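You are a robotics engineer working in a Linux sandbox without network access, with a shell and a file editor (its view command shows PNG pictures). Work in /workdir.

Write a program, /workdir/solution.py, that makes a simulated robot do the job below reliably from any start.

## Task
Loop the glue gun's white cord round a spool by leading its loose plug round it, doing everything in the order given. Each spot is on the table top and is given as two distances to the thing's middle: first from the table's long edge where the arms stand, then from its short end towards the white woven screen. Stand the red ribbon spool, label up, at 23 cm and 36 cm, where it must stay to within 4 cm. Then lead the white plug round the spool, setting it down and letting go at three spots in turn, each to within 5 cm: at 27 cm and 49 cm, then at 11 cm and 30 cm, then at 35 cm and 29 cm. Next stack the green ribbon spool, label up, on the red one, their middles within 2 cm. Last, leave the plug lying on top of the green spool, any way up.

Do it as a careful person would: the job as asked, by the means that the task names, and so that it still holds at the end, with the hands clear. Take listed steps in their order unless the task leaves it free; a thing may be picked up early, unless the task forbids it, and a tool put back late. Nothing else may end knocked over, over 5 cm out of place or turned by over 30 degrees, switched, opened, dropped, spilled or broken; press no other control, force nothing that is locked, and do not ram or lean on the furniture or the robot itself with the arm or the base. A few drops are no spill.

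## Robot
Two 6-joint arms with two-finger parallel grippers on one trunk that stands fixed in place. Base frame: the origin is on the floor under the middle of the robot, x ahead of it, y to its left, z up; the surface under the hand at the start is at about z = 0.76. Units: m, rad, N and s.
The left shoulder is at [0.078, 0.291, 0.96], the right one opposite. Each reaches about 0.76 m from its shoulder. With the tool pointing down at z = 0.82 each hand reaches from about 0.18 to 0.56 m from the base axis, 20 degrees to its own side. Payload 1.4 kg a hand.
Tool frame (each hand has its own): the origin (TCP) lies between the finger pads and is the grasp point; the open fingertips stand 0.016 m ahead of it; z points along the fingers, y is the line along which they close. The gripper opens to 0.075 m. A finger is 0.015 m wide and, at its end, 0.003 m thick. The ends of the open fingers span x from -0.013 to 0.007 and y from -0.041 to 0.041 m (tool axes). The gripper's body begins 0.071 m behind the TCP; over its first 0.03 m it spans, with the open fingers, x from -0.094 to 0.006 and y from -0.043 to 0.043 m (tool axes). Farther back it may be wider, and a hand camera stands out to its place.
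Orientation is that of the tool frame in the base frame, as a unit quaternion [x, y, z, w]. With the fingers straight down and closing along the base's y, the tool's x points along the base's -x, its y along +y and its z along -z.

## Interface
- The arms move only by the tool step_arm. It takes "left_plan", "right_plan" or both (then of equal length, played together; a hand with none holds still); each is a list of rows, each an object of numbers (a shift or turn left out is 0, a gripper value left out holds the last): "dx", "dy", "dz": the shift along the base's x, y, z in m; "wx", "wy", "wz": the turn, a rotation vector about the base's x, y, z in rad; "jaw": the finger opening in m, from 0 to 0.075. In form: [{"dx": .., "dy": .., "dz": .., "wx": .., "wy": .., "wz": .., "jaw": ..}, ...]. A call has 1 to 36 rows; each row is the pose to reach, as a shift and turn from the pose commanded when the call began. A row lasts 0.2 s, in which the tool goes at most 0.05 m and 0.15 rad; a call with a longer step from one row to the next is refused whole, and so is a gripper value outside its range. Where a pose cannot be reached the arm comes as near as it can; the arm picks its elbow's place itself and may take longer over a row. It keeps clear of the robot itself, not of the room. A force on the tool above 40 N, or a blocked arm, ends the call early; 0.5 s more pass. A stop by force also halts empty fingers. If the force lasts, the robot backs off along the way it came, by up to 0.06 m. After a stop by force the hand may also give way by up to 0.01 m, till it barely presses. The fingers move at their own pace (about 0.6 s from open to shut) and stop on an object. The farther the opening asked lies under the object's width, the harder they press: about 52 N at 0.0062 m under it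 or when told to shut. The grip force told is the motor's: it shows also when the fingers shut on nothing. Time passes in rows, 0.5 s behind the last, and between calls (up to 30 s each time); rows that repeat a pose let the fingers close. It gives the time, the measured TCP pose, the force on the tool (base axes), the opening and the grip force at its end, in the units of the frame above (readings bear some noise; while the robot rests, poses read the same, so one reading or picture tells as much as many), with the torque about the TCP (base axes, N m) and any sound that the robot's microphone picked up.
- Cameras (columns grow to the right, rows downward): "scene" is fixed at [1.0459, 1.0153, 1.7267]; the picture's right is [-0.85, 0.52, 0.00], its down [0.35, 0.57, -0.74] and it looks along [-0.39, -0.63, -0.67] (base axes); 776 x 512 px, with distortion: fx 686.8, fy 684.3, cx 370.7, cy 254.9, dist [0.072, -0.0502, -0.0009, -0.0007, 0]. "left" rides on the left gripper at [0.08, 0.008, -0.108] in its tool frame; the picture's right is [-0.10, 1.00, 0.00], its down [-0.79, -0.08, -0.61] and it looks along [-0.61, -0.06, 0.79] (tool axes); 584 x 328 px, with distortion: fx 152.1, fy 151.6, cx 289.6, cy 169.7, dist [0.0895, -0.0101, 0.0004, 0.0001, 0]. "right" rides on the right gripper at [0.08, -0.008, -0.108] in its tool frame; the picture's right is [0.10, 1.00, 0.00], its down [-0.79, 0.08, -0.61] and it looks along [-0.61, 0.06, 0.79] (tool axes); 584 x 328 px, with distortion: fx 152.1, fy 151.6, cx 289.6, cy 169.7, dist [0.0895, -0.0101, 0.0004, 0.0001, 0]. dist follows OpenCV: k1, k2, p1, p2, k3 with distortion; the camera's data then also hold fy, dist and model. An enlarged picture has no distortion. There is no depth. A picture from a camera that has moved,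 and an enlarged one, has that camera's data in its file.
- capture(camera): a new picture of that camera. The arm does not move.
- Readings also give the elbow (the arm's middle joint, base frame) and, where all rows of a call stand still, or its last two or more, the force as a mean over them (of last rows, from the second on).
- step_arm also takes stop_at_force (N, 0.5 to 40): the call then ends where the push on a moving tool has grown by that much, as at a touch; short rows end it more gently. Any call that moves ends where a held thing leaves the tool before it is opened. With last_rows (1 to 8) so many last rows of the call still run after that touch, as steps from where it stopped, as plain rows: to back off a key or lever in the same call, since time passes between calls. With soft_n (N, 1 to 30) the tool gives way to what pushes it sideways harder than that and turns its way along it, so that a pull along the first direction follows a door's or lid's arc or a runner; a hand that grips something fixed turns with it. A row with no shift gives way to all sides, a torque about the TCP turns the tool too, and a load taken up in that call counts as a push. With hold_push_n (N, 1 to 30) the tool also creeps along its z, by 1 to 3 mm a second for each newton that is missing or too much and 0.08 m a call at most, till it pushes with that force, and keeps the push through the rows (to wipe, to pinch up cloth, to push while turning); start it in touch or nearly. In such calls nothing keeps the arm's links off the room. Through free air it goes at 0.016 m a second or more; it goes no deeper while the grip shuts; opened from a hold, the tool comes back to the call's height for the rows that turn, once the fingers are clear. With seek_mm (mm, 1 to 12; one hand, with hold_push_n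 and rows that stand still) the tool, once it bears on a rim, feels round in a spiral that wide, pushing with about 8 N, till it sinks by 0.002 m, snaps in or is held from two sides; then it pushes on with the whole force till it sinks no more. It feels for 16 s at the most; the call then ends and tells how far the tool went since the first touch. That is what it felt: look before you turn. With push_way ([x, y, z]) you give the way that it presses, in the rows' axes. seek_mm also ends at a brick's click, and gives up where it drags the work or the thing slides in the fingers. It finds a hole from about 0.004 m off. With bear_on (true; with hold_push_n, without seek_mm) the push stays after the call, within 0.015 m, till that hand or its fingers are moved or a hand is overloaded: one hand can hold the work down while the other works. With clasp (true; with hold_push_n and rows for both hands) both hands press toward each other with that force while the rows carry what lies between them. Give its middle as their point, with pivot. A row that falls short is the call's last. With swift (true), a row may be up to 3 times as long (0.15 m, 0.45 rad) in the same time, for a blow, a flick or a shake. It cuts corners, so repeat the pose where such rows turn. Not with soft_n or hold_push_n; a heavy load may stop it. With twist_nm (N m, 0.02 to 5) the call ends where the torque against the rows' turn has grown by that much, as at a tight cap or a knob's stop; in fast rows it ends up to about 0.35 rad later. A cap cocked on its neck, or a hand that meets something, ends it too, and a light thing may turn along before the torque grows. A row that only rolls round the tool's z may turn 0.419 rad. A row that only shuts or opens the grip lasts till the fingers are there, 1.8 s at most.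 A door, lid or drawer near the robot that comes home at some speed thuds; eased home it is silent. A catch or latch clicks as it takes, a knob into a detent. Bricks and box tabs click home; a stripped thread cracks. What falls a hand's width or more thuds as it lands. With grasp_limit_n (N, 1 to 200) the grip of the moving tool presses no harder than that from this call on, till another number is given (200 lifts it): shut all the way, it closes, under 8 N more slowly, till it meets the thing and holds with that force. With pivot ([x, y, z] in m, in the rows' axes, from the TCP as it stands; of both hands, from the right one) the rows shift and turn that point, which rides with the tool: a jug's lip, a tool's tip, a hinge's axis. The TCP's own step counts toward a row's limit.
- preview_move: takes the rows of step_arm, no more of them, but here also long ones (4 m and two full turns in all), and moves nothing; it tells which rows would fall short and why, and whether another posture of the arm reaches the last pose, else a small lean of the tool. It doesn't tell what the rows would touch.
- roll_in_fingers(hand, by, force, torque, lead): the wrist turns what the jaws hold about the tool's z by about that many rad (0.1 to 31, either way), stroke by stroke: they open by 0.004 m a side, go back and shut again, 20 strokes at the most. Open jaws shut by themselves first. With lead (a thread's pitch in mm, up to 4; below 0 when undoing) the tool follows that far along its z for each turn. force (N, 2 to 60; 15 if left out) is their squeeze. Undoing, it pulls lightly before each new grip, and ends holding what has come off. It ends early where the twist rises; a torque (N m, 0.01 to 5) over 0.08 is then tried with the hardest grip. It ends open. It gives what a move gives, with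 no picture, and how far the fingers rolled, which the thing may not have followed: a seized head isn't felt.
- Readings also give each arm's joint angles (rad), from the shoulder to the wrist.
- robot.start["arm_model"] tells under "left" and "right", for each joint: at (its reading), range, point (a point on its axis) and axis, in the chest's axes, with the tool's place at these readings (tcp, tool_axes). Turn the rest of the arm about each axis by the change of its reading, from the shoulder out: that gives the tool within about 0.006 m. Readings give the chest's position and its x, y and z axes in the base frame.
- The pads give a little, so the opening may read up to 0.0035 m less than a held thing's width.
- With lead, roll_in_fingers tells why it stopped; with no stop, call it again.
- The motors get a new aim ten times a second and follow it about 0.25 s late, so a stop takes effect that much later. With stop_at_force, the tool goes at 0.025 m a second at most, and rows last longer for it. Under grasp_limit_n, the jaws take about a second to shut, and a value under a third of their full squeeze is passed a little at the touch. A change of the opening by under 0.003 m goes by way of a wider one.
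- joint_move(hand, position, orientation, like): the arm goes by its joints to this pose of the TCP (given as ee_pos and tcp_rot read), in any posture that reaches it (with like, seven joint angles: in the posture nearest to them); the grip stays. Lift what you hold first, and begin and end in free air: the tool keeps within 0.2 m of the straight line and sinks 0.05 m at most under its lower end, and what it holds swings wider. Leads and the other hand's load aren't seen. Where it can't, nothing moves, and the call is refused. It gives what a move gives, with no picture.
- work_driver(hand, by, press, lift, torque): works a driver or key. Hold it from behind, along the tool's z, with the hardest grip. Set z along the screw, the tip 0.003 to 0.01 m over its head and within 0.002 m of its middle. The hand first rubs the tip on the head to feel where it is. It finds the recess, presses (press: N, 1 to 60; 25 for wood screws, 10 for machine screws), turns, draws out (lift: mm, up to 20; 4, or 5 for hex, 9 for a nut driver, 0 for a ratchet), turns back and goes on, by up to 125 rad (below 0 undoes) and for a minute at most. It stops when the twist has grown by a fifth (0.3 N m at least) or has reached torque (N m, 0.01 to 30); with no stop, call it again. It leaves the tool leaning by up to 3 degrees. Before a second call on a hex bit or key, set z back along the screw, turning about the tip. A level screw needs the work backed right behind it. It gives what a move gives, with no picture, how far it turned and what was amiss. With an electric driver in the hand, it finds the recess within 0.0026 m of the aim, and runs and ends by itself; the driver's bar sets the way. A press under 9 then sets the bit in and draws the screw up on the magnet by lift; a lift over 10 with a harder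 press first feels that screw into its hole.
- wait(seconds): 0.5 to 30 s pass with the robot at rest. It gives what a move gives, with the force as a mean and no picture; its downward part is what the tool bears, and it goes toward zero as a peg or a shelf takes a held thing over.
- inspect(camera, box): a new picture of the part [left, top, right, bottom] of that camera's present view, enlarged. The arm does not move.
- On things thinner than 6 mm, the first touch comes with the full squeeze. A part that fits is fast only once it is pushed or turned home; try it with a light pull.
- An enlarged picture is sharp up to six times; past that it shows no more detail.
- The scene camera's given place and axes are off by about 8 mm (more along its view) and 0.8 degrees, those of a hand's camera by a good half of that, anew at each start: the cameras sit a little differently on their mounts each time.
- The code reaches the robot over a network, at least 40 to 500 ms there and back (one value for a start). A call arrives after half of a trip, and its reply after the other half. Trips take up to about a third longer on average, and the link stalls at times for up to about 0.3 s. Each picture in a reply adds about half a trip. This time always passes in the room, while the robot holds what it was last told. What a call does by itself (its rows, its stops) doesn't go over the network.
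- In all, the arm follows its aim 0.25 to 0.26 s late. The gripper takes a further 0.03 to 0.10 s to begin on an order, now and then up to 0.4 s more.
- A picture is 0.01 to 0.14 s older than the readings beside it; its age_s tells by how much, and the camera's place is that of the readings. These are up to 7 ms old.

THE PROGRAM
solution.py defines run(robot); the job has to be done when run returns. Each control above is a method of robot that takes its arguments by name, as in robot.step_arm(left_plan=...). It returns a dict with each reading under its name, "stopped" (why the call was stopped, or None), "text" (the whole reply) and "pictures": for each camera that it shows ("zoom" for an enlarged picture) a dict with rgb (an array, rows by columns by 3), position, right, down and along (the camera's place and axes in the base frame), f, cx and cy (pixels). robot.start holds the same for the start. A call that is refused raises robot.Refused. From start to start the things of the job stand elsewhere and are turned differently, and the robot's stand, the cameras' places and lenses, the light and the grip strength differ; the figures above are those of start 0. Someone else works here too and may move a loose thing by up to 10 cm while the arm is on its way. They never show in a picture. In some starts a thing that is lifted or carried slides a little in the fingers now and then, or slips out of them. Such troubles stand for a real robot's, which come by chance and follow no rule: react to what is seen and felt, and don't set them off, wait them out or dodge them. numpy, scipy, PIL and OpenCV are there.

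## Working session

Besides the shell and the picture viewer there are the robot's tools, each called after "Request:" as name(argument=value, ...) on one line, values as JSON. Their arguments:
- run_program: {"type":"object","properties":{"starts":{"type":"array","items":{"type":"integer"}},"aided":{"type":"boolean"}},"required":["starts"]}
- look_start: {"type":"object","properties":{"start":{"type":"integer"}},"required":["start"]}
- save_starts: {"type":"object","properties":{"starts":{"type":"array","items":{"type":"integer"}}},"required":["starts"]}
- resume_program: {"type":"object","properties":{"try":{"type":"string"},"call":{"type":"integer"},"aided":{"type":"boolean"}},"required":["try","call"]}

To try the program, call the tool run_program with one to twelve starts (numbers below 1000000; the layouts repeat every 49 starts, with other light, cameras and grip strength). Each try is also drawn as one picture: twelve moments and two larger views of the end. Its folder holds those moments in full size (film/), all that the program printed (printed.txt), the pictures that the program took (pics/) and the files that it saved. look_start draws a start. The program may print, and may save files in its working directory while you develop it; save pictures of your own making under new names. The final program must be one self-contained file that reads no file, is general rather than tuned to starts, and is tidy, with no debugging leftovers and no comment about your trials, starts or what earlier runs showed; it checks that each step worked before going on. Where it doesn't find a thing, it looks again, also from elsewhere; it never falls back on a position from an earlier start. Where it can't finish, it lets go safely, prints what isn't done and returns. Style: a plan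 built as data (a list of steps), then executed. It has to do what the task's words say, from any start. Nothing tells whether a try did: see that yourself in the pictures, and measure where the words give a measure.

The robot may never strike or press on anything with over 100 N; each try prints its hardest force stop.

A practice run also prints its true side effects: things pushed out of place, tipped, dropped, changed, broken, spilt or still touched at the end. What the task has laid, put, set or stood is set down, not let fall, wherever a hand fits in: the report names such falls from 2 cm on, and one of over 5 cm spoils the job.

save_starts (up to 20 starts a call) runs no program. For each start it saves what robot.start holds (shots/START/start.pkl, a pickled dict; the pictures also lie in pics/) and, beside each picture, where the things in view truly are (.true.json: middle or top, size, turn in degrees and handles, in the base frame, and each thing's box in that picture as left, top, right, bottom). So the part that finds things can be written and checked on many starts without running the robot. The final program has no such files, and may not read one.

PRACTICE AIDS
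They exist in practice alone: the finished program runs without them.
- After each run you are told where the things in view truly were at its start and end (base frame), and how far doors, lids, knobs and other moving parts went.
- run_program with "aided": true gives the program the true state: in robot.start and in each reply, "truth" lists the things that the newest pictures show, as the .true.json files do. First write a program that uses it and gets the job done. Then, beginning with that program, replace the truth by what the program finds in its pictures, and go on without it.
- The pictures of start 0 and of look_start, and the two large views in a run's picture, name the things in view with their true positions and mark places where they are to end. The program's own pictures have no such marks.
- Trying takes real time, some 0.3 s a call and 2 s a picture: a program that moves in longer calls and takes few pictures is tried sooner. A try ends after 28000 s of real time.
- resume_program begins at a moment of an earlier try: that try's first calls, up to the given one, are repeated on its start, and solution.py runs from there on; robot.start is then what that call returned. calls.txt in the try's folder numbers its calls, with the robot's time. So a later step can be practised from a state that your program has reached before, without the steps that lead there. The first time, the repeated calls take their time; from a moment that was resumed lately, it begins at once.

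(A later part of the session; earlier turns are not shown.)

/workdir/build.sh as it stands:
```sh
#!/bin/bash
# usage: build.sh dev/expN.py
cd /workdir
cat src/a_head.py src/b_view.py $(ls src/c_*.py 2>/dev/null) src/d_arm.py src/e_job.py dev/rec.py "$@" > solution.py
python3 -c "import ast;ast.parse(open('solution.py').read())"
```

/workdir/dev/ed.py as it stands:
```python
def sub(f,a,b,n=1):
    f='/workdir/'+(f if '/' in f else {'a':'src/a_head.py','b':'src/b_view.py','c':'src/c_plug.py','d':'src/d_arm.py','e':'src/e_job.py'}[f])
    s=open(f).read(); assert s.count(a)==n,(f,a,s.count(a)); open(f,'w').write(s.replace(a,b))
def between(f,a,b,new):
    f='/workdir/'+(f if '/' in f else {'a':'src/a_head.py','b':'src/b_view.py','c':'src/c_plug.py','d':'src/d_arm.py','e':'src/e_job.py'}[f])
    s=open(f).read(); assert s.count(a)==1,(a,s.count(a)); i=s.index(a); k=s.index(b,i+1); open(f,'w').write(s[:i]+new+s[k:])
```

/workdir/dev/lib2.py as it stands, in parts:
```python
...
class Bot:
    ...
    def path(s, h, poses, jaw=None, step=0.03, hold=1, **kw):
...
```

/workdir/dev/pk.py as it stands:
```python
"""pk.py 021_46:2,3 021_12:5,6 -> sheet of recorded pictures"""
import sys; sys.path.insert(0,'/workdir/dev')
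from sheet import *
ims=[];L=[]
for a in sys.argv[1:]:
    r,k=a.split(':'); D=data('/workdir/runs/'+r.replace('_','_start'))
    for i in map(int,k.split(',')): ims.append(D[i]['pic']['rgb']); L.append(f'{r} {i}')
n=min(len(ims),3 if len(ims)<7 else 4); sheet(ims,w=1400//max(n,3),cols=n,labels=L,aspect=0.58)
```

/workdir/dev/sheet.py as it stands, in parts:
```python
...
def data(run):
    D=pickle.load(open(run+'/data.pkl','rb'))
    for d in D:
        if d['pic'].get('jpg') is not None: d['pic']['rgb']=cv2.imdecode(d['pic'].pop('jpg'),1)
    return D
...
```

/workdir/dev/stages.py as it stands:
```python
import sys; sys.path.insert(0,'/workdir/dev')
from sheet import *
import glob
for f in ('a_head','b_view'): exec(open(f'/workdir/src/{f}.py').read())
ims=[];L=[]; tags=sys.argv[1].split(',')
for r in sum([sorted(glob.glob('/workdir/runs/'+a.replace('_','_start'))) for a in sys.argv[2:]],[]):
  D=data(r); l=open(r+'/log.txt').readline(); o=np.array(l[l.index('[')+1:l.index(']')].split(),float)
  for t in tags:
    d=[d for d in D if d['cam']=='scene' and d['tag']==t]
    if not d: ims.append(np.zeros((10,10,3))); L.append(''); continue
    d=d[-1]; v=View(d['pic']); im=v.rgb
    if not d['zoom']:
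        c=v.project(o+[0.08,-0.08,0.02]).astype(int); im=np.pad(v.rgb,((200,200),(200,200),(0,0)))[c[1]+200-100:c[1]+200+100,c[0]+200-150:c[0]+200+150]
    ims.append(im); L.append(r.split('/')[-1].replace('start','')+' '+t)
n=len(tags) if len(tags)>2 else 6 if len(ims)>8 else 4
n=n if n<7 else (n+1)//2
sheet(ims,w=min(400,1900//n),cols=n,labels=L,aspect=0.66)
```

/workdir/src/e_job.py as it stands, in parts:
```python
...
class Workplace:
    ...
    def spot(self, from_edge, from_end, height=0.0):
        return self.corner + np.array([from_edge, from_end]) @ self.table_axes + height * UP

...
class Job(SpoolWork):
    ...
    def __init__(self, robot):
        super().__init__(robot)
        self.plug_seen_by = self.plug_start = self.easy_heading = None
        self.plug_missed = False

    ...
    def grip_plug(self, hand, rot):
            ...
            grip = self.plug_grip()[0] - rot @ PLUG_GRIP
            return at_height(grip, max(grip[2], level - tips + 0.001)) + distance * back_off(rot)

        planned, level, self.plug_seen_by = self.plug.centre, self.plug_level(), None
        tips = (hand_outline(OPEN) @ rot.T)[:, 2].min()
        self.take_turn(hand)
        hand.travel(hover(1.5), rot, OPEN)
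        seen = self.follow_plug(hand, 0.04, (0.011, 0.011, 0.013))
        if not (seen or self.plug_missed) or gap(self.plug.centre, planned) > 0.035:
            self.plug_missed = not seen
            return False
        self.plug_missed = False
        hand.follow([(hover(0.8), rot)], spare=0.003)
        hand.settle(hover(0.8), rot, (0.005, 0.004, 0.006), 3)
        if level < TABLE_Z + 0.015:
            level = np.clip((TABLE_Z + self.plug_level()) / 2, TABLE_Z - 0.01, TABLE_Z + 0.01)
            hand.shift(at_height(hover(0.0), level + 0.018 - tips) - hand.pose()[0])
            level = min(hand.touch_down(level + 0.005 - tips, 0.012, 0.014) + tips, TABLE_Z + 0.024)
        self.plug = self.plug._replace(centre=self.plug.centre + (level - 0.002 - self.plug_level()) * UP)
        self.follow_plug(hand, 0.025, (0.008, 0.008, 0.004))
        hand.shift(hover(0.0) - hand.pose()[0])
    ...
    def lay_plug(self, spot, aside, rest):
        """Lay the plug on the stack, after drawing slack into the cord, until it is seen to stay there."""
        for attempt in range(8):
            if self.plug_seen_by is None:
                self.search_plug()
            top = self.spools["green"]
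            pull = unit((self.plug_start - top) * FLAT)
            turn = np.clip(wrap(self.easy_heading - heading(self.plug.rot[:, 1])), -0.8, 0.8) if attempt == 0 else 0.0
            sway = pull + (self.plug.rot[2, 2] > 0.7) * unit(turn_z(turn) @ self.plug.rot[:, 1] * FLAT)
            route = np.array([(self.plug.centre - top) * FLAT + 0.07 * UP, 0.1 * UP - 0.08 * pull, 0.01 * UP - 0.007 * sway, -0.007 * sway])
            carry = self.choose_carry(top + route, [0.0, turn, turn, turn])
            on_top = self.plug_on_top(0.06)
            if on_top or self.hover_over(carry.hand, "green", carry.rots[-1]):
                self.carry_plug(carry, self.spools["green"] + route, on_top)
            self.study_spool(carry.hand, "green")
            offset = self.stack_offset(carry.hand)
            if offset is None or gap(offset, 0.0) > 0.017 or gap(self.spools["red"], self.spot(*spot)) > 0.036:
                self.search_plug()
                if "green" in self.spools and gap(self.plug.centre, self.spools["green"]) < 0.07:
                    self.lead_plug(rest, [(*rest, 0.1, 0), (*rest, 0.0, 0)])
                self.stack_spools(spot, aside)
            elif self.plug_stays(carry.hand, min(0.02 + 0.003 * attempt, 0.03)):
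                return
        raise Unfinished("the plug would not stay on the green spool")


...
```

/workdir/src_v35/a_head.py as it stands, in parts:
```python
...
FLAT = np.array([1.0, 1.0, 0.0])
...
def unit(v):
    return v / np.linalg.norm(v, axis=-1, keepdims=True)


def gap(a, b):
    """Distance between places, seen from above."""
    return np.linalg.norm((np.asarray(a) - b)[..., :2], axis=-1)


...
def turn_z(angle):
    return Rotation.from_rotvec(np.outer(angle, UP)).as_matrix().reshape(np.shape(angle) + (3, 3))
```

```bash
cd /workdir; sed -n '/STEP lay/,$p' runs/038_start600002/log.txt | sed -e 's/  */ /g' | grep -v -E "heights|FIND" | cut -c1-170 | sed -n '1,50p;78,135p'
```

```text
STEP lay the plug on the green spool call 325
 plan left 0.669 [ 11. -0. -0. -26.]
 plan right 1.4167 [57. 6. -0. -0.]
 spool green l [ 0.2 -1.1 6.3] 1.20 err [ 0.3 0.1 -0.5] i 72 call 328
 TRACK 0.73 [12. 7.1 1.7] -113/6/6 el79 | [11.9 7.3 2. ] -113.0 1 i 73 call 331
 down 0.0179 -0.023 r 0.5051 [18.3 15.4 0.2 0.2]
 TRACK 0.28 [12.4 7. 2.1] -114/-4/2 el67 | [11.9 7.3 2. ] -113.0 1 i 74 call 339
 opening 0.0296 [-0.002 0. -0.0027] level 0.0177
 INHAND grip [-1.3 -0.6 1.3] -113.0 2 0.0296 i 75
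 WAY 0 l [11. 8.7 17.1] off [ 1.9 -0.7 1.7] 7 0.0296
 WAY 1 l [11.6 8. 18.6] off [-0.1 -0.2 -0.4] 2 0.0296
 WAY 2 l [-5.4 4.2 20.9] off [-0.4 0.1 0.3] 0 0.0296
 WAY 3 l [-0.3 0.3 12.3] off [ 0.2 -0. -0.1] 0 0.0296
 WAY 4 l [-0.2 0.2 10.8] off [0.2 0.1 0.4] 1 0.0296
 INHAND over [-1.6 -0.4 1.3] -122.0 2 0.0296 i 76
 down 0.01 -0.0081 r 0.4167 [12.5 -1.4 1.8 0.4 0.3]
 HELD [-0.1 0.3 10.4] 0.03
end.h plug [-1.2 -0.6 8.9] -122.0 3 [-0. -1.2 1.7] [-0. -1.1 5.1] call 355 t 551.9
 spool green l [ 0. -0.9 6.3] 0.89 err [ 0. 0.2 -0.5] i 78 call 361
 spool green l [ 0.5 -1.4 5.3] 0.82 err [ 0.5 -0.3 -1.5] i 79 call 364
 FOOT [-0.6 0.2 0. ] [-0. -1.2 3.4] [-0. -1.1 6.8] i 80
 PLUG none i 82
 PLUG 0.49 [-0.6 -1.8 7.8] -89/-33/-2 el62 | [-1.2 -1. 8.5] -88.0 34 i 82 call 371
 spool green l [ 0.2 -0.5 6.5] 0.84 err [ 0.2 0.6 -0.3] i 83 call 372
 on top? [-0.0087 -0.0133 0.0135] 0.8128 True 0.7599
FORCED RELAY
 plan left 0.2 [ 0. -0. 11. -0.]
 plan right 0.554 [34. -0. 17. -0.]
 TRACK 0.52 [-0.3 -2. 6.8] -94/-28/-9 el66 | [-1.2 -1. 8.5] -88.0 34 i 85 call 376
 TRACK 0.48 [-0.3 -1.9 7.7] -90/-33/-8 el62 | [-1.2 -1. 8.5] -88.0 34 i 86 call 378
 opening 0.0294 [ 0.0012 0.001 -0.0015] level 0.0528
 INHAND grip [ 0.5 -0.6 -1. ] -88.0 40 0.0294 i 87
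 WAY 0 l [ 0.1 -1.6 18.3] off [-0.1 -0. -0.2] 1 0.0294
 WAY 1 l [-0.1 -1.6 18.1] off [-0.2 0. 0. ] 0 0.0294
 WAY 2 l [-5.1 4.8 20.7] off [-0.3 0.2 0.3] 0 0.0294
 WAY 3 l [ 0. 1.2 12.5] off [ 0. -0.2 -0.4] 0 0.0294
 WAY 4 l [ 0.4 1. 11.9] off [-0.3 -0.1 -0.8] 1 0.0294
 INHAND over [ 0.4 -0.5 -0.2] -89.0 59 0.0294 i 88
 down -0.0208 -0.0055 r 0.4146 [12.7 11. 1.7 3.4 3.1 3.9 2.1 16.2 3.1]
 HELD [0.3 0.9 7.2] 0.029
end.h plug [-0.2 1.3 7.3] -89.0 59 [11.3 5.4 1.7] [13.1 6.7 5.1] call 398 t 626.9
 spool green l None 0.56 err i 90 call 404
 spool green l None 0.56 err i 90 call 404
 spool green l [13.7 7. 4.9] 1.45 err [ 0.6 0.3 -1.9] i 92 call 406
 spool green l [14.1 6. 4.9] 1.35 err [ 1. -0.7 -1.9] i 93 call 409
 FOOT [-2.6 -1.2 0. ] [11.3 5.4 3.4] [13.1 6.7 6.8] i 94
 PLUG 0.62 [ 3.9 -0.7 2.8] -87/-22/-1 el61 | [ 4.5 -0.3 1.9] -87.0 23 i 96 call 415
 spool green l [14. 6.1 5.1] 1.37 err [ 0.9 -0.6 -1.7] i 97 call 418
 FOOT [-2.5 -1.2 0. ] [11.3 5.4 3.4] [13.1 6.7 6.8] i 98
PLAN green left 20.6265
 TRACK 0.29 [ 4.8 -1.1 1.3] -89/-14/-13 el63 | [ 4.7 -0.2 1.9] -88.0 23 i 114 call 507
 STOP step_arm stopped in row 4 (left hand): the arm was blocked (hand on something outside); the commanded pose is now the measured one
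 down 0.067 -0.0155 r 0.4494 [67.5 0. 0. 0.2 0.2 0.1]
 TRACK 0.22 [ 5.3 -1.5 1.1] -92/-20/-11 el59 | [ 5. -0.2 1.9] -90.0 23 i 115 call 517
 opening 0.0 [-0.0079 -0.0044 0.0388] level 0.024
 spool green l [ 1.6 -1.2 6.2] 1.24 err [ 0.1 -0.1 -0.6] i 116 call 524
 spool green l [ 2.4 -1.6 5. ] 1.39 err [ 0.9 -0.5 -1.8] i 117 call 527
 FOOT [-1.3 0.2 0. ] [ 0.9 -1.2 3.4] [ 1.5 -1.1 6.8] i 118
 PLUG 0.68 [ 8.9 -0.2 3. ] -100/-13/-6 el67 | [9. 0.3 1.9] -96.0 23 i 120 call 534
 spool green l [ 1.7 -1.2 6.8] 0.93 err [ 0.2 -0.1 0. ] i 121 call 535
 on top? [ 0.0717 0.0097 -0.0381] 0.76 True 0.0
 plan left 1.5931 [-23. -17. 6. 9.]
 plan right 2.558 [52. 11. -0. -0.]
 spool green l [ 1.5 -1.5 6.3] 1.27 err [ 0. -0.4 -0.5] i 123 call 539
 TRACK 0.49 [ 6.1 -0.1 0.2] -101/-30/-9 el84 | [9. 0.3 1.9] -96.0 23 i 124 call 542
 down 0.0342 -0.0362 r 0.4651 [34.8 28.8 0.4 0.2]
 TRACK 0.08 [9.8 0. 4.1] -92/-30/-5 el66 | [10.6 1.1 1.9] -101.0 22 i 125 call 552
 opening 0.0 [ 0. 0.0015 -0.0006] level 0.024
 spool green l [ 2. -2.8 6.1] 1.21 err [ 0.2 -0.1 -0.7] i 126 call 560
 spool green l [ 2.7 -3.2 5. ] 1.36 err [ 0.9 -0.5 -1.8] i 127 call 563
 FOOT [-1.2 0.9 0. ] [ 1.3 -2.2 3.4] [ 1.8 -2.7 6.8] i 128
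 PLUG 0.71 [11.2 1.2 1.2] -105/-16/-7 el70 | [11.1 1.6 1.9] -103.0 23 i 130 call 570
 spool green l None 0.56 err i 131 call 571
 spool green l None 0.56 err i 131 call 571
 spool green l None 0.56 err i 132 call 572
 spool green l None 0.56 err i 132 call 572
 spool green l [ 2. -3. 6.2] 1.20 err [ 0.2 -0.3 -0.6] i 136 call 584
 spool green l [ 2. -2.8 6.2] 1.24 err [ 0.2 -0.1 -0.6] i 137 call 586
 on top? [ 0.0922 0.0401 -0.0501] 0.7422 True 0.0
 plan left 0.7 [ 0. -0. 6. -0.]
 plan right 1.947 [ 52. -17. -23. -0.]
 spool green l [ 1.9 -2.7 6.3] 1.26 err [ 0.1 0. -0.5] i 139 call 590
 TEXT left hand arm can: row 4 (row 4: joint 4 at its end (1 is at the shoulder); short by 0.011 m and 0.0 rad)
 TRACK 0.88 [ 7.5 2.4 -0.8] -106/-26/-7 el68 | [11.1 1.6 1.9] -103.0 23 i 140 call 592
 spool green l [ 2. -2.8 6.1] 1.23 err [ 0.2 -0.1 -0.7] i 141 call 595
 spool green l [ 2.7 -3.2 5. ] 1.36 err [ 0.9 -0.5 -1.8] i 142 call 598
 FOOT [-1.2 0.9 0. ] [ 1.3 -2.2 3.4] [ 1.8 -2.7 6.8] i 143
 PLUG 0.77 [11.5 1.1 2.9] -105/-14/-4 el68 | [11.1 1.6 1.9] -103.0 23 i 145 call 605
 spool green l None 0.56 err i 146 call 606
 spool green l None 0.56 err i 146 call 606
 spool green l None 0.56 err i 147 call 607
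 spool green l None 0.56 err i 147 call 607
 spool green l [ 2. -3.1 6.2] 1.20 err [ 0.2 -0.4 -0.6] i 151 call 619
 spool green l [ 2. -2.8 6.2] 1.24 err [ 0.2 -0.1 -0.6] i 152 call 621
 on top? [ 0.0945 0.0395 -0.0322] 0.76 True 0.0
 plan left 0.7 [ 0. -0. 6. -0.]
 plan right 1.8472 [ 52. -11. -17. -0.]
 spool green l [ 1.9 -2.7 6.3] 1.25 err [ 0.1 0. -0.5] i 154 call 625
 TEXT left hand m can: row 4 (row 4: joint 4 at its end (1 is at the shoulder); short by 0.022 m and 0.017 rad)
 TRACK 0.80 [ 7.6 2.9 -2.3] -107/-22/-12 el67 | [11.1 1.6 1.9] -103.0 23 i 155 call 627
 spool green l [ 2. -2.9 6.1] 1.23 err [ 0.2 -0.2 -0.7] i 156 call 630
 spool green l [ 2.8 -3.2 5. ] 1.36 err [ 1. -0.5 -1.8] i 157 call 633
 FOOT [-1.3 0.9 0. ] [ 1.3 -2.2 3.4] [ 1.8 -2.7 6.8] i 158
 PLUG 0.64 [11.7 0.6 3. ] -105/-15/7 el69 | [11.1 1.6 1.9] -103.0 23 i 160 call 640
 spool green l None 0.56 err i 161 call 641
 spool green l None 0.56 err i 161 call 641
 spool green l None 0.56 err i 162 call 642
 spool green l None 0.56 err i 162 call 642
```

```bash
cd /workdir/dev; python3 pk.py 038_600002:87,88,114,115,124,125,140,155; python3 - <<'E'
import sys; sys.path.insert(0,'/workdir/dev')
from sheet import *
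from scipy.spatial.transform import Rotation
np.set_printoptions(precision=3,suppress=True)
D=data('/workdir/runs/038_start600002')
for i in (73,85,87,88,114,115,124,125,140,155): print(i,D[i]['pose'][0],D[i]['pose'][1][:,2],D[i]['pose'][1][:,0],D[i]['t'])
E
head -8 ../runs/038_start600002/log.txt; grep -A3 "bias" ../runs/038_start600002/log.txt | head -2
```

```text
73 [0.54  0.161 0.876] [ 0.081  0.18  -0.98 ] [0.385 0.902 0.198] 521.9
85 [0.409 0.081 0.918] [ 0.189  0.004 -0.982] [-0.012  1.     0.002] 600.4
87 [0.425 0.084 0.838] [ 0.205 -0.004 -0.979] [-0.013  1.    -0.007] 607.4
88 [0.431 0.108 0.879] [ 0.021 -0.004 -1.   ] [-0.008  1.    -0.004] 617.2
114 [0.466 0.1   0.874] [ 0.013 -0.1   -0.995] [-0.062  0.993 -0.101] 808.3
115 [0.465 0.1   0.844] [-0.012 -0.077 -0.997] [-0.063  0.995 -0.076] 820.6
124 [0.528 0.106 0.858] [-0.121 -0.334 -0.935] [-0.451 -0.821  0.351] 875.1
125 [0.501 0.093 0.814] [-0.024 -0.45  -0.893] [-0.454 -0.791  0.411] 887.4
140 [0.529 0.099 0.901] [ 0.031  0.019 -0.999] [-0.259 -0.965 -0.026] 954.0
155 [0.522 0.094 0.895] [ 0.007  0.023 -1.   ] [-0.262 -0.965 -0.024] 1010.7
origin [0.43 0.09 0.76]
STEP check how the hand cameras sit call 0
shifts right [[-5.7971  3.4329  8.0385]
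 [-5.4721  3.3995  7.2447]
 [-5.8991  3.6724  7.9416]]
shifts left [[-3.0669 -5.308   2.0748]
 [-3.1677 -5.1754  1.5131]
 [-3.1627 -5.1792  1.5065]]
bias [-0.0028  0.0088  0.    ] [ 0.0028 -0.0088  0.    ]
STEP stand the green spool out of the cord's way call 91
```

View /workdir/dev/a.png

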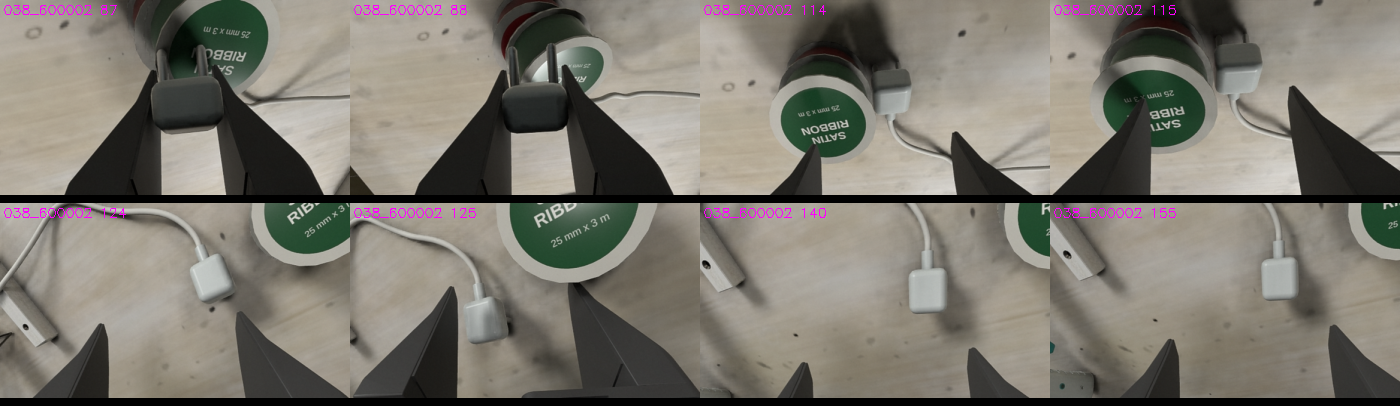

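```bash
cd /workdir; cat > dev/lay3.py <<'E'
import sys,re,glob,numpy as np
np.set_printoptions(precision=2,suppress=True)
V=lambda s:np.array(s.split(),float)
R=[]
for r in sorted(glob.glob('/workdir/runs/02[5-9]*')+glob.glob('/workdir/runs/03*')+glob.glob('/workdir/runs/04*')):
    try: T=re.sub(r'[ ]+',' ',open(r+'/log.txt').read()).replace('[ ','[').replace(' ]',']')
    except Exception: continue
    if 'STEP lay' not in T or '| [' not in T: continue
    pre,L=T.split('STEP lay')
    start=V(re.search(r'PLUG \S+ \[.*?\| \[(.*?)\]',pre)[1])
    for k,h in enumerate(re.finditer(r'end\.h plug \[(.*?)\] (\S+) (\S+) (.*) call',L)):
        head=L[:h.start()]; S=[V(x) for x in re.findall(r'\[(.*?)\]',h[4])]
        if not S: continue
        g=max(S,key=lambda s:s[2]); P=V(h[1])
        if P[2]<6: continue
        nxt=re.search(r'FIND.*?\| \[(.*?)\] (\S+) (\S+)',L[h.end():])
        if not nxt: continue
        Q=V(nxt[1]); pull=(start-g)[:2]/np.linalg.norm((start-g)[:2]); yaw=np.radians(float(h[2])); cord=np.array([np.cos(yaw),np.sin(yaw)])
        tcp=V(re.findall(r'HELD \[(.*?)\]',head)[-1]); fit=re.findall(r'PLUG \S+ \[.*?\] (\S+)/(\S+)/(\S+) ',pre+head)[-1]
        R.append(dict(n=r.split('/')[-1].replace('start','')+'#%d'%k,k=k,held=(P-g)[:2],rest=(Q-g)[:2],z=Q[2],t0=float(h[3]),t1=float(nxt[3]),pull=pull,cord=cord,tcp=(tcp-g)[:2],pitch=float(fit[1]),roll=float(fit[2])))
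ok=[x for x in R if x['z']>6]
print(len(R),'lays',len(ok),'stayed')
for x in R:
    if x['z']<6 or np.linalg.norm(x['rest'])>2.3: print(x['n'].ljust(15),'held',x['held'],'rest',x['rest'],x['z'],'t',x['t0'],x['t1'],'pull',x['pull'],'cord',x['cord'],'fit',x['pitch'],x['roll'])
for name,sel in (('upright',lambda x:x['t0']<15),('15-30',lambda x:15<=x['t0']<30),('30-65',lambda x:30<=x['t0']<65),('side',lambda x:x['t0']>=65)):
    X=[x for x in ok if sel(x)]; A=np.concatenate([np.c_[x['pull'],x['cord']] for x in X]); print(name,len(X),'fell',sum(sel(x) and x['z']<6 for x in R))
    for what,f in (('release',lambda x:x['rest']-x['held']),('held-tcp',lambda x:x['held']-x['tcp']),('held',lambda x:x['held']),('rest',lambda x:x['rest'])):
        b=np.concatenate([f(x) for x in X]); c=np.linalg.lstsq(A,b,rcond=None)[0]; print('   ',what,'pull,cord',c,'rms',np.sqrt(2*np.mean(b**2)).round(2),'->',np.sqrt(2*np.mean((b-A@c)**2)).round(2))
E
python3 dev/lay3.py
```

```text
108 lays 104 stayed
025_76#0        held [2.3 2.6] rest [1.9 3.1] 6.9 t 20.0 0.0 pull [ 0.84 -0.55] cord [-0.78 -0.63] fit -17.0 -1.0
026_72#0        held [0.6 0. ] rest [ 2.4 -0.7] 8.7 t 10.0 24.0 pull [ 0.92 -0.38] cord [ 0.84 -0.54] fit 9.0 12.0
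026_76#0        held [2.5 2.3] rest [2.2 3. ] 6.9 t 21.0 0.0 pull [ 0.83 -0.55] cord [-0.84 -0.54] fit -18.0 0.0
032_330#0       held [-1.2 -0.7] rest [ 4.9 -5.6] 2.0 t 34.0 8.0 pull [ 0.88 -0.47] cord [0.64 0.77] fit -16.0 156.0
032_330#2       held [12.7  6. ] rest [13.9  2.2] 2.0 t 82.0 11.0 pull [ 0.89 -0.46] cord [-0.12  0.99] fit -69.0 8.0
033_5000#0      held [-2.2 -2.2] rest [-2.2 -2.9] 7.2 t 26.0 8.0 pull [ 0.92 -0.38] cord [0.54 0.84] fit -28.0 -13.0
034_1027#0      held [0.1 3.2] rest [0. 4.] 7.3 t 85.0 12.0 pull [ 0.56 -0.83] cord [-0.37 -0.93] fit -23.0 54.0
035_122512#0    held [-2.  -0.9] rest [ 4.2 -6.8] 2.0 t 18.0 17.0 pull [ 0.92 -0.4 ] cord [0.93 0.36] fit -7.0 11.0
035_147014#0    held [-1.9  2. ] rest [-2.3  2.2] 7.8 t 35.0 26.0 pull [ 0.81 -0.59] cord [ 0.72 -0.69] fit -27.0 4.0
035_294037#0    held [-0.1  0.6] rest [3.3 0.5] 8.0 t 89.0 59.0 pull [ 0.74 -0.67] cord [-0.79 -0.62] fit -7.0 -64.0
038_196018#1    held [ 1.5 -1.8] rest [ 3.2 -0.7] 7.7 t 51.0 44.0 pull [ 0.83 -0.56] cord [-0.66 -0.75] fit -45.0 3.0
038_600002#1    held [-13.3  -5.4] rest [-8.6 -7. ] 1.9 t 59.0 23.0 pull [-0.13 -0.99] cord [ 0.02 -1.  ] fit -33.0 -2.0
038_600006#2    held [-1.6  0.7] rest [-2.6  1.4] 8.4 t 88.0 76.0 pull [ 0.88 -0.47] cord [-0.98  0.19] fit 5.0 80.0
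038_600006#3    held [-2.9  0.3] rest [-2.5 -0.3] 8.8 t 88.0 58.0 pull [ 0.86 -0.5 ] cord [0.17 0.98] fit -14.0 74.0
038_600007#0    held [-2.7 -2.3] rest [-2.3 -2.7] 7.2 t 27.0 8.0 pull [ 0.93 -0.37] cord [0.66 0.75] fit -22.0 -15.0
upright 45 fell 0
    release pull,cord [0.48 0.88] rms 1.26 -> 0.67
    held-tcp pull,cord [0.17 0.17] rms 0.85 -> 0.81
    held pull,cord [-0.54 -0.51] rms 1.05 -> 0.67
    rest pull,cord [-0.06  0.36] rms 1.01 -> 0.94
15-30 21 fell 1
    release pull,cord [0.34 0.7 ] rms 1.26 -> 0.98
    held-tcp pull,cord [ 0.36 -0.89] rms 1.35 -> 0.98
    held pull,cord [-0.55 -1.58] rms 1.97 -> 0.99
    rest pull,cord [-0.21 -0.88] rms 1.89 -> 1.65
30-65 24 fell 2
    release pull,cord [ 0.67 -0.05] rms 1.23 -> 1.04
    held-tcp pull,cord [ 0.46 -0.68] rms 1.19 -> 0.98
    held pull,cord [-0.15 -0.68] rms 1.48 -> 1.28
    rest pull,cord [ 0.53 -0.73] rms 1.5 -> 1.3
side 14 fell 1
    release pull,cord [0.51 0.05] rms 1.33 -> 1.23
    held-tcp pull,cord [-0.56 -0.29] rms 1.34 -> 1.21
    held pull,cord [-1.11 -0.2 ] rms 1.71 -> 1.3
    rest pull,cord [-0.6  -0.15] rms 2.05 -> 1.96
```

```bash
cd /workdir; cat > dev/lay4.py <<'E'
exec(open('/workdir/dev/lay3.py').read().split("ok=[")[0].replace("R.append(dict(","hov=V(re.findall(r'spool green \\w \\[(.*?)\\]',pre+head)[-1]); R.append(dict(o=(tcp-hov)[:2],"))
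X=[x for x in R if np.linalg.norm(x['held'])<5 and x['k']==0]
def cls(x):
    if abs(x['roll'])>40: return 'side'
    return 'up' if x['pitch']>-10 else 'tipped' if x['pitch']>-35 else 'steep'
for c in ('up','tipped','steep','side'):
    Y=[x for x in X if cls(x)==c]
    if not Y: continue
    print(c,len(Y))
    for what,f,sel in (('o',lambda x:x['o'],Y),('held-o',lambda x:x['held']-x['o'],Y),('release',lambda x:x['rest']-x['held'],[x for x in Y if x['z']>8.1]),('rest-o',lambda x:x['rest']-x['o'],[x for x in Y if x['z']>6])):
        A=np.concatenate([np.c_[x['pull'],x['cord']] for x in sel]); b=np.concatenate([f(x) for x in sel]); k=np.linalg.lstsq(A,b,rcond=None)[0]
        print('   ',what,len(sel),'pull,cord',k,'rms',np.sqrt(2*np.mean(b**2)).round(2),'->',np.sqrt(2*np.mean((b-A@k)**2)).round(2))
print('pitch roll t0 t1 | along cord: held-o, release')
for x in sorted([x for x in X if cls(x)!='side'],key=lambda x:x['pitch']):
    if x['pitch']<-4: print(x['n'].ljust(14),x['pitch'],x['roll'],x['t0'],x['t1'],'| %.1f %.1f'%((x['held']-x['o']-0.2*x['pull'])@x['cord'],(x['rest']-x['held']-0.5*x['pull'])@x['cord']),x['z'])
E
python3 dev/lay4.py
```

```text
up 42
    o 42 pull,cord [-0.57 -0.66] rms 1.01 -> 0.33
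    held-o 42 pull,cord [0.04 0.01] rms 0.7 -> 0.7
    release 41 pull,cord [0.54 0.76] rms 1.22 -> 0.68
    rest-o 41 pull,cord [0.59 0.8 ] rms 1.44 -> 0.97
tipped 21
    o 21 pull,cord [-0.59 -0.7 ] rms 1.03 -> 0.41
    held-o 21 pull,cord [ 0.25 -0.83] rms 1.41 -> 1.12
    release 16 pull,cord [0.36 0.97] rms 1.36 -> 0.88
    rest-o 21 pull,cord [ 0.47 -0.16] rms 1.84 -> 1.78
side 19
    o 19 pull,cord [-0.73 -0.14] rms 0.86 -> 0.4
    held-o 19 pull,cord [ 0.02 -0.18] rms 1.09 -> 1.08
    release 16 pull,cord [0.72 0.42] rms 1.15 -> 0.73
    rest-o 18 pull,cord [0.81 0.02] rms 1.89 -> 1.71
pitch roll t0 t1 | along cord: held-o, release
032_336#0      -32.0 12.0 35.0 48.0 | 0.1 0.0 8.6
032_334#0      -28.0 -37.0 34.0 32.0 | -0.5 0.2 8.6
033_5000#0     -28.0 -13.0 26.0 8.0 | -1.8 -0.7 7.2
033_67890#0    -27.0 -36.0 38.0 78.0 | -1.3 0.2 8.8
035_147014#0   -27.0 4.0 35.0 26.0 | -2.0 -0.9 7.8
025_79#0       -26.0 -9.0 22.0 31.0 | -0.5 0.4 8.6
029_65#0       -24.0 14.0 26.0 46.0 | 0.1 0.6 8.6
038_600007#0   -22.0 -15.0 27.0 8.0 | -2.3 -0.2 7.2
025_51#0       -21.0 -18.0 27.0 34.0 | -0.2 0.5 8.5
025_74#0       -21.0 -28.0 45.0 84.0 | -1.6 0.6 8.8
026_65#0       -20.0 17.0 27.0 59.0 | -0.7 2.4 8.3
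033_1025#0     -19.0 -19.0 29.0 50.0 | -0.5 2.8 8.2
026_76#0       -18.0 0.0 21.0 0.0 | -3.1 0.1 6.9
034_1025#0     -18.0 -34.0 28.0 42.0 | -0.5 1.8 8.4
025_76#0       -17.0 -1.0 20.0 0.0 | -3.1 0.2 6.9
038_600001#0   -17.0 -21.0 29.0 40.0 | -0.5 1.4 8.5
029_76#0       -16.0 -0.0 25.0 46.0 | -0.5 0.7 8.7
029_7#0        -15.0 -11.0 17.0 44.0 | 0.2 1.5 8.3
033_89012#0    -15.0 0.0 13.0 40.0 | -0.1 0.9 8.4
033_7777#0     -13.0 7.0 47.0 50.0 | 1.1 -0.1 8.2
038_196018#0   -10.0 8.0 9.0 50.0 | 0.1 1.4 8.2
026_61#0       -9.0 -6.0 21.0 32.0 | -1.2 0.5 8.6
032_314#0      -8.0 -2.0 4.0 39.0 | -0.1 0.6 8.4
035_122512#0   -7.0 11.0 18.0 17.0 | -1.0 3.3 2.0
035_245030#0   -7.0 -7.0 22.0 34.0 | -0.2 0.3 8.7
026_97#0       -6.0 2.0 11.0 44.0 | 1.2 0.7 8.3
032_302#0      -6.0 -15.0 11.0 44.0 | 0.0 1.7 8.3
038_122512#0   -6.0 -5.0 20.0 31.0 | -1.2 0.5 8.7
038_147014#0   -6.0 3.0 9.0 37.0 | -0.5 0.7 8.5
038_600005#0   -6.0 7.0 8.0 34.0 | -1.0 0.9 8.5
034_78901#0    -5.0 4.0 11.0 47.0 | -0.0 1.4 8.3
```

```bash
cd /workdir/dev; python3 - <<'E'
from ed import *
sub('e','''        if not (seen or self.plug_missed) or gap(self.plug.centre, planned) > 0.035:
            self.plug_missed = not seen
            return False
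        self.plug_missed = False
''','''        self.second_look = not self.second_look and (not seen or gap(self.plug.centre, planned) > 0.035)
        if self.second_look:
            return False
''')
sub('e','self.plug_missed = False','self.second_look = False')
sub('e','''            sway = pull + (self.plug.rot[2, 2] > 0.7) * unit(turn_z(turn) @ self.plug.rot[:, 1] * FLAT)
''','''            # Let go, the plug yields to the cord's pull and, if it stands upright on its pins, tips towards its sleeve.
            tipping = (self.plug.rot[2, 2] > 0.7) * np.interp(self.plug.rot[2, 1], (-0.45, -0.1), (-0.5, 1.0))
            sway = pull + tipping * unit(turn_z(turn) @ self.plug.rot[:, 1] * FLAT)
''')
sub('e','min(0.02 + 0.003 * attempt, 0.03)','min(0.026 + 0.002 * attempt, 0.032)')
sub('e','''                if "green" in self.spools and gap(self.plug.centre, self.spools["green"]) < 0.07:
''','''                if gap(self.plug.centre, [self.spot(*spot), *self.spools.values()]).min() < 0.085:
''')
E
cd ..; ./build.sh dev/x.py; cd dev; python3 stages.py s1,s2,s3,end 038_600001 038_600005 038_122512; ls ../sur; cat loop1.py | head -50
```

```text
cmp.py
fit.py
fit2.out
fit2.py
fit3.log
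fit3.py
grid.py
model.py
p2.py
p3.py
p4.py
p5.py
p6.py
p7.py
p8.py
p9.py
pol.py
q1.py
t.py

def snap(j,tag):
    c=View(j.link.robot.start['pictures']['scene']).project(_O[0]+[0.14,-0.04,0.0]).astype(int); w,h=(186,123)
    c=np.clip(c,[w,h],[776-w,512-h]); r=j.link.robot.inspect(camera='scene',box=[int(c[0]-w),int(c[1]-h),int(c[0]+w),int(c[1]+h)]); _DATA[-1]['tag']=tag
    t=_TRUTH.get('plug'); gun=[(rel(j,x['centre'])[:2],x['yaw']) for x in r['truth'] if x['name']=='hot glue gun']
    if t: note(tag,'plug',rel(j,t['centre']),(t['yaw']+270)%360-180,t['tilt'],*[rel(j,x['centre']) for x in r['truth'] if x['name']=='ribbon spool'],'call',j.link.robot.n,'t',j.link.reading['time_s'],'gun',gun)
class LoopJob(Job):
    pinning=None
    def take_turn(self,hand):
        for other in self.hands:
            if other is not hand and other is not self.pinning: self.park(other)
    def pin(self,hand):
        top=self.spools['red']; rot=hand.reach.facing(top,0.55); self.pinning=hand
        tip=rot@np.array([0,0,0.016])
        hand.travel(top-tip+0.04*UP,rot,0.0); hand.settle(top-tip+0.03*UP,rot,(0.004,0.004,0.006),2)
        hand.touch_down(top[2]-tip[2],0.01); hand.shift(-0.006*UP); note('  pinned',rel(self,hand.pose()[0]+tip))
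    def unpin(self):
        hand,self.pinning=self.pinning,None
        hand.shift(0.05*UP); self.park(hand)
    def low(self,hand,route,tag,mid={},level=0.0,shots=()):
        o=self.spot(*RED_SPOT)
        places=[o+[r[0],r[1],level+(r[3] if len(r)>3 else -0.008)] for r in route]; turns=np.radians([r[2] for r in route])
        for _ in range(4):
            if self.plug_seen_by is not hand: self.search_plug(hand)
            carry=self.plan_carry(hand,places,turns)
            if carry.cost>=10: raise Unfinished('reach')
            if self.grip_plug(hand,carry.grasp): break
        else: raise Unfinished('grip')
        way=self.plug_way(places); hand.shift(0.012*UP)
        for i,pose in enumerate(zip(way-carry.rots@PLUG_GRIP,carry.rots)):
            self.pass_over(hand,pose); note_way(self,hand,i,pose)
            if hand.opening()<PLUG_WIDTHS[0]: raise Unfinished('slip')
            if i in mid: mid[i]()
            if i in shots: snap(self,f'{tag}.{i}')
        hand.settle(*pose,(0.004,0.004,0.01),2); hand.touch_down(pose[0][2]-0.018-route[-1][3] if len(route[-1])>3 else pose[0][2]-0.01,0.01)
        self.plug=self.plug._replace(centre=at_height(hand.pose()[0],TABLE_Z+level+0.025))
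        snap(self,tag+'.h'); self.let_go(hand); self.park(hand); self.link.robot.wait(seconds=2); snap(self,tag)
def script(j):
    left,right=j.hands
    j.low(left,[(-0.08,-0.14,-10),(-0.17,-0.1,-45),(-0.175,-0.04,-65),(-0.175,0.07,-85),(-0.135,0.07,-70)],'s2',{3:lambda:j.pin(right)},shots=(3,))
    j.low(left,[(-0.12,0.14,-40),(0.0,0.17,-80),(0.13,0.17,-110),(0.18,0.13,-125),(0.10,0.09,-100)],'s3',shots=(4,))
    j.unpin(); j.link.robot.wait(seconds=3); snap(j,'free')
    j.search_plug(left)
    spot=tuple((j.study_spool(left,'red')-j.corner)@j.table_axes.T)
    j.stack_spools(spot,ASIDE_SPOT); snap(j,'stacked')
    g=(j.spools['green']-j.spot(*RED_SPOT))
    j.low(left,[(g[0]+0.02,g[1]+0.11,10,-0.06),(g[0]-0.05,g[1]+0.07,10,0.0),(g[0]-0.03,g[1]-0.02,0,0.01),(g[0],g[1]-0.005,10,0.0)],'end',level=0.068)
def run(robot):
    robot=_Rec(robot); j=LoopJob(robot)
    f=[t for t in robot.start.get('truth',[]) if t['name']=='craft table far end'][0]['top']; _O[0]=np.array([f[0]-0.35+0.23,f[1]+0.22-0.36,TABLE_Z])
```

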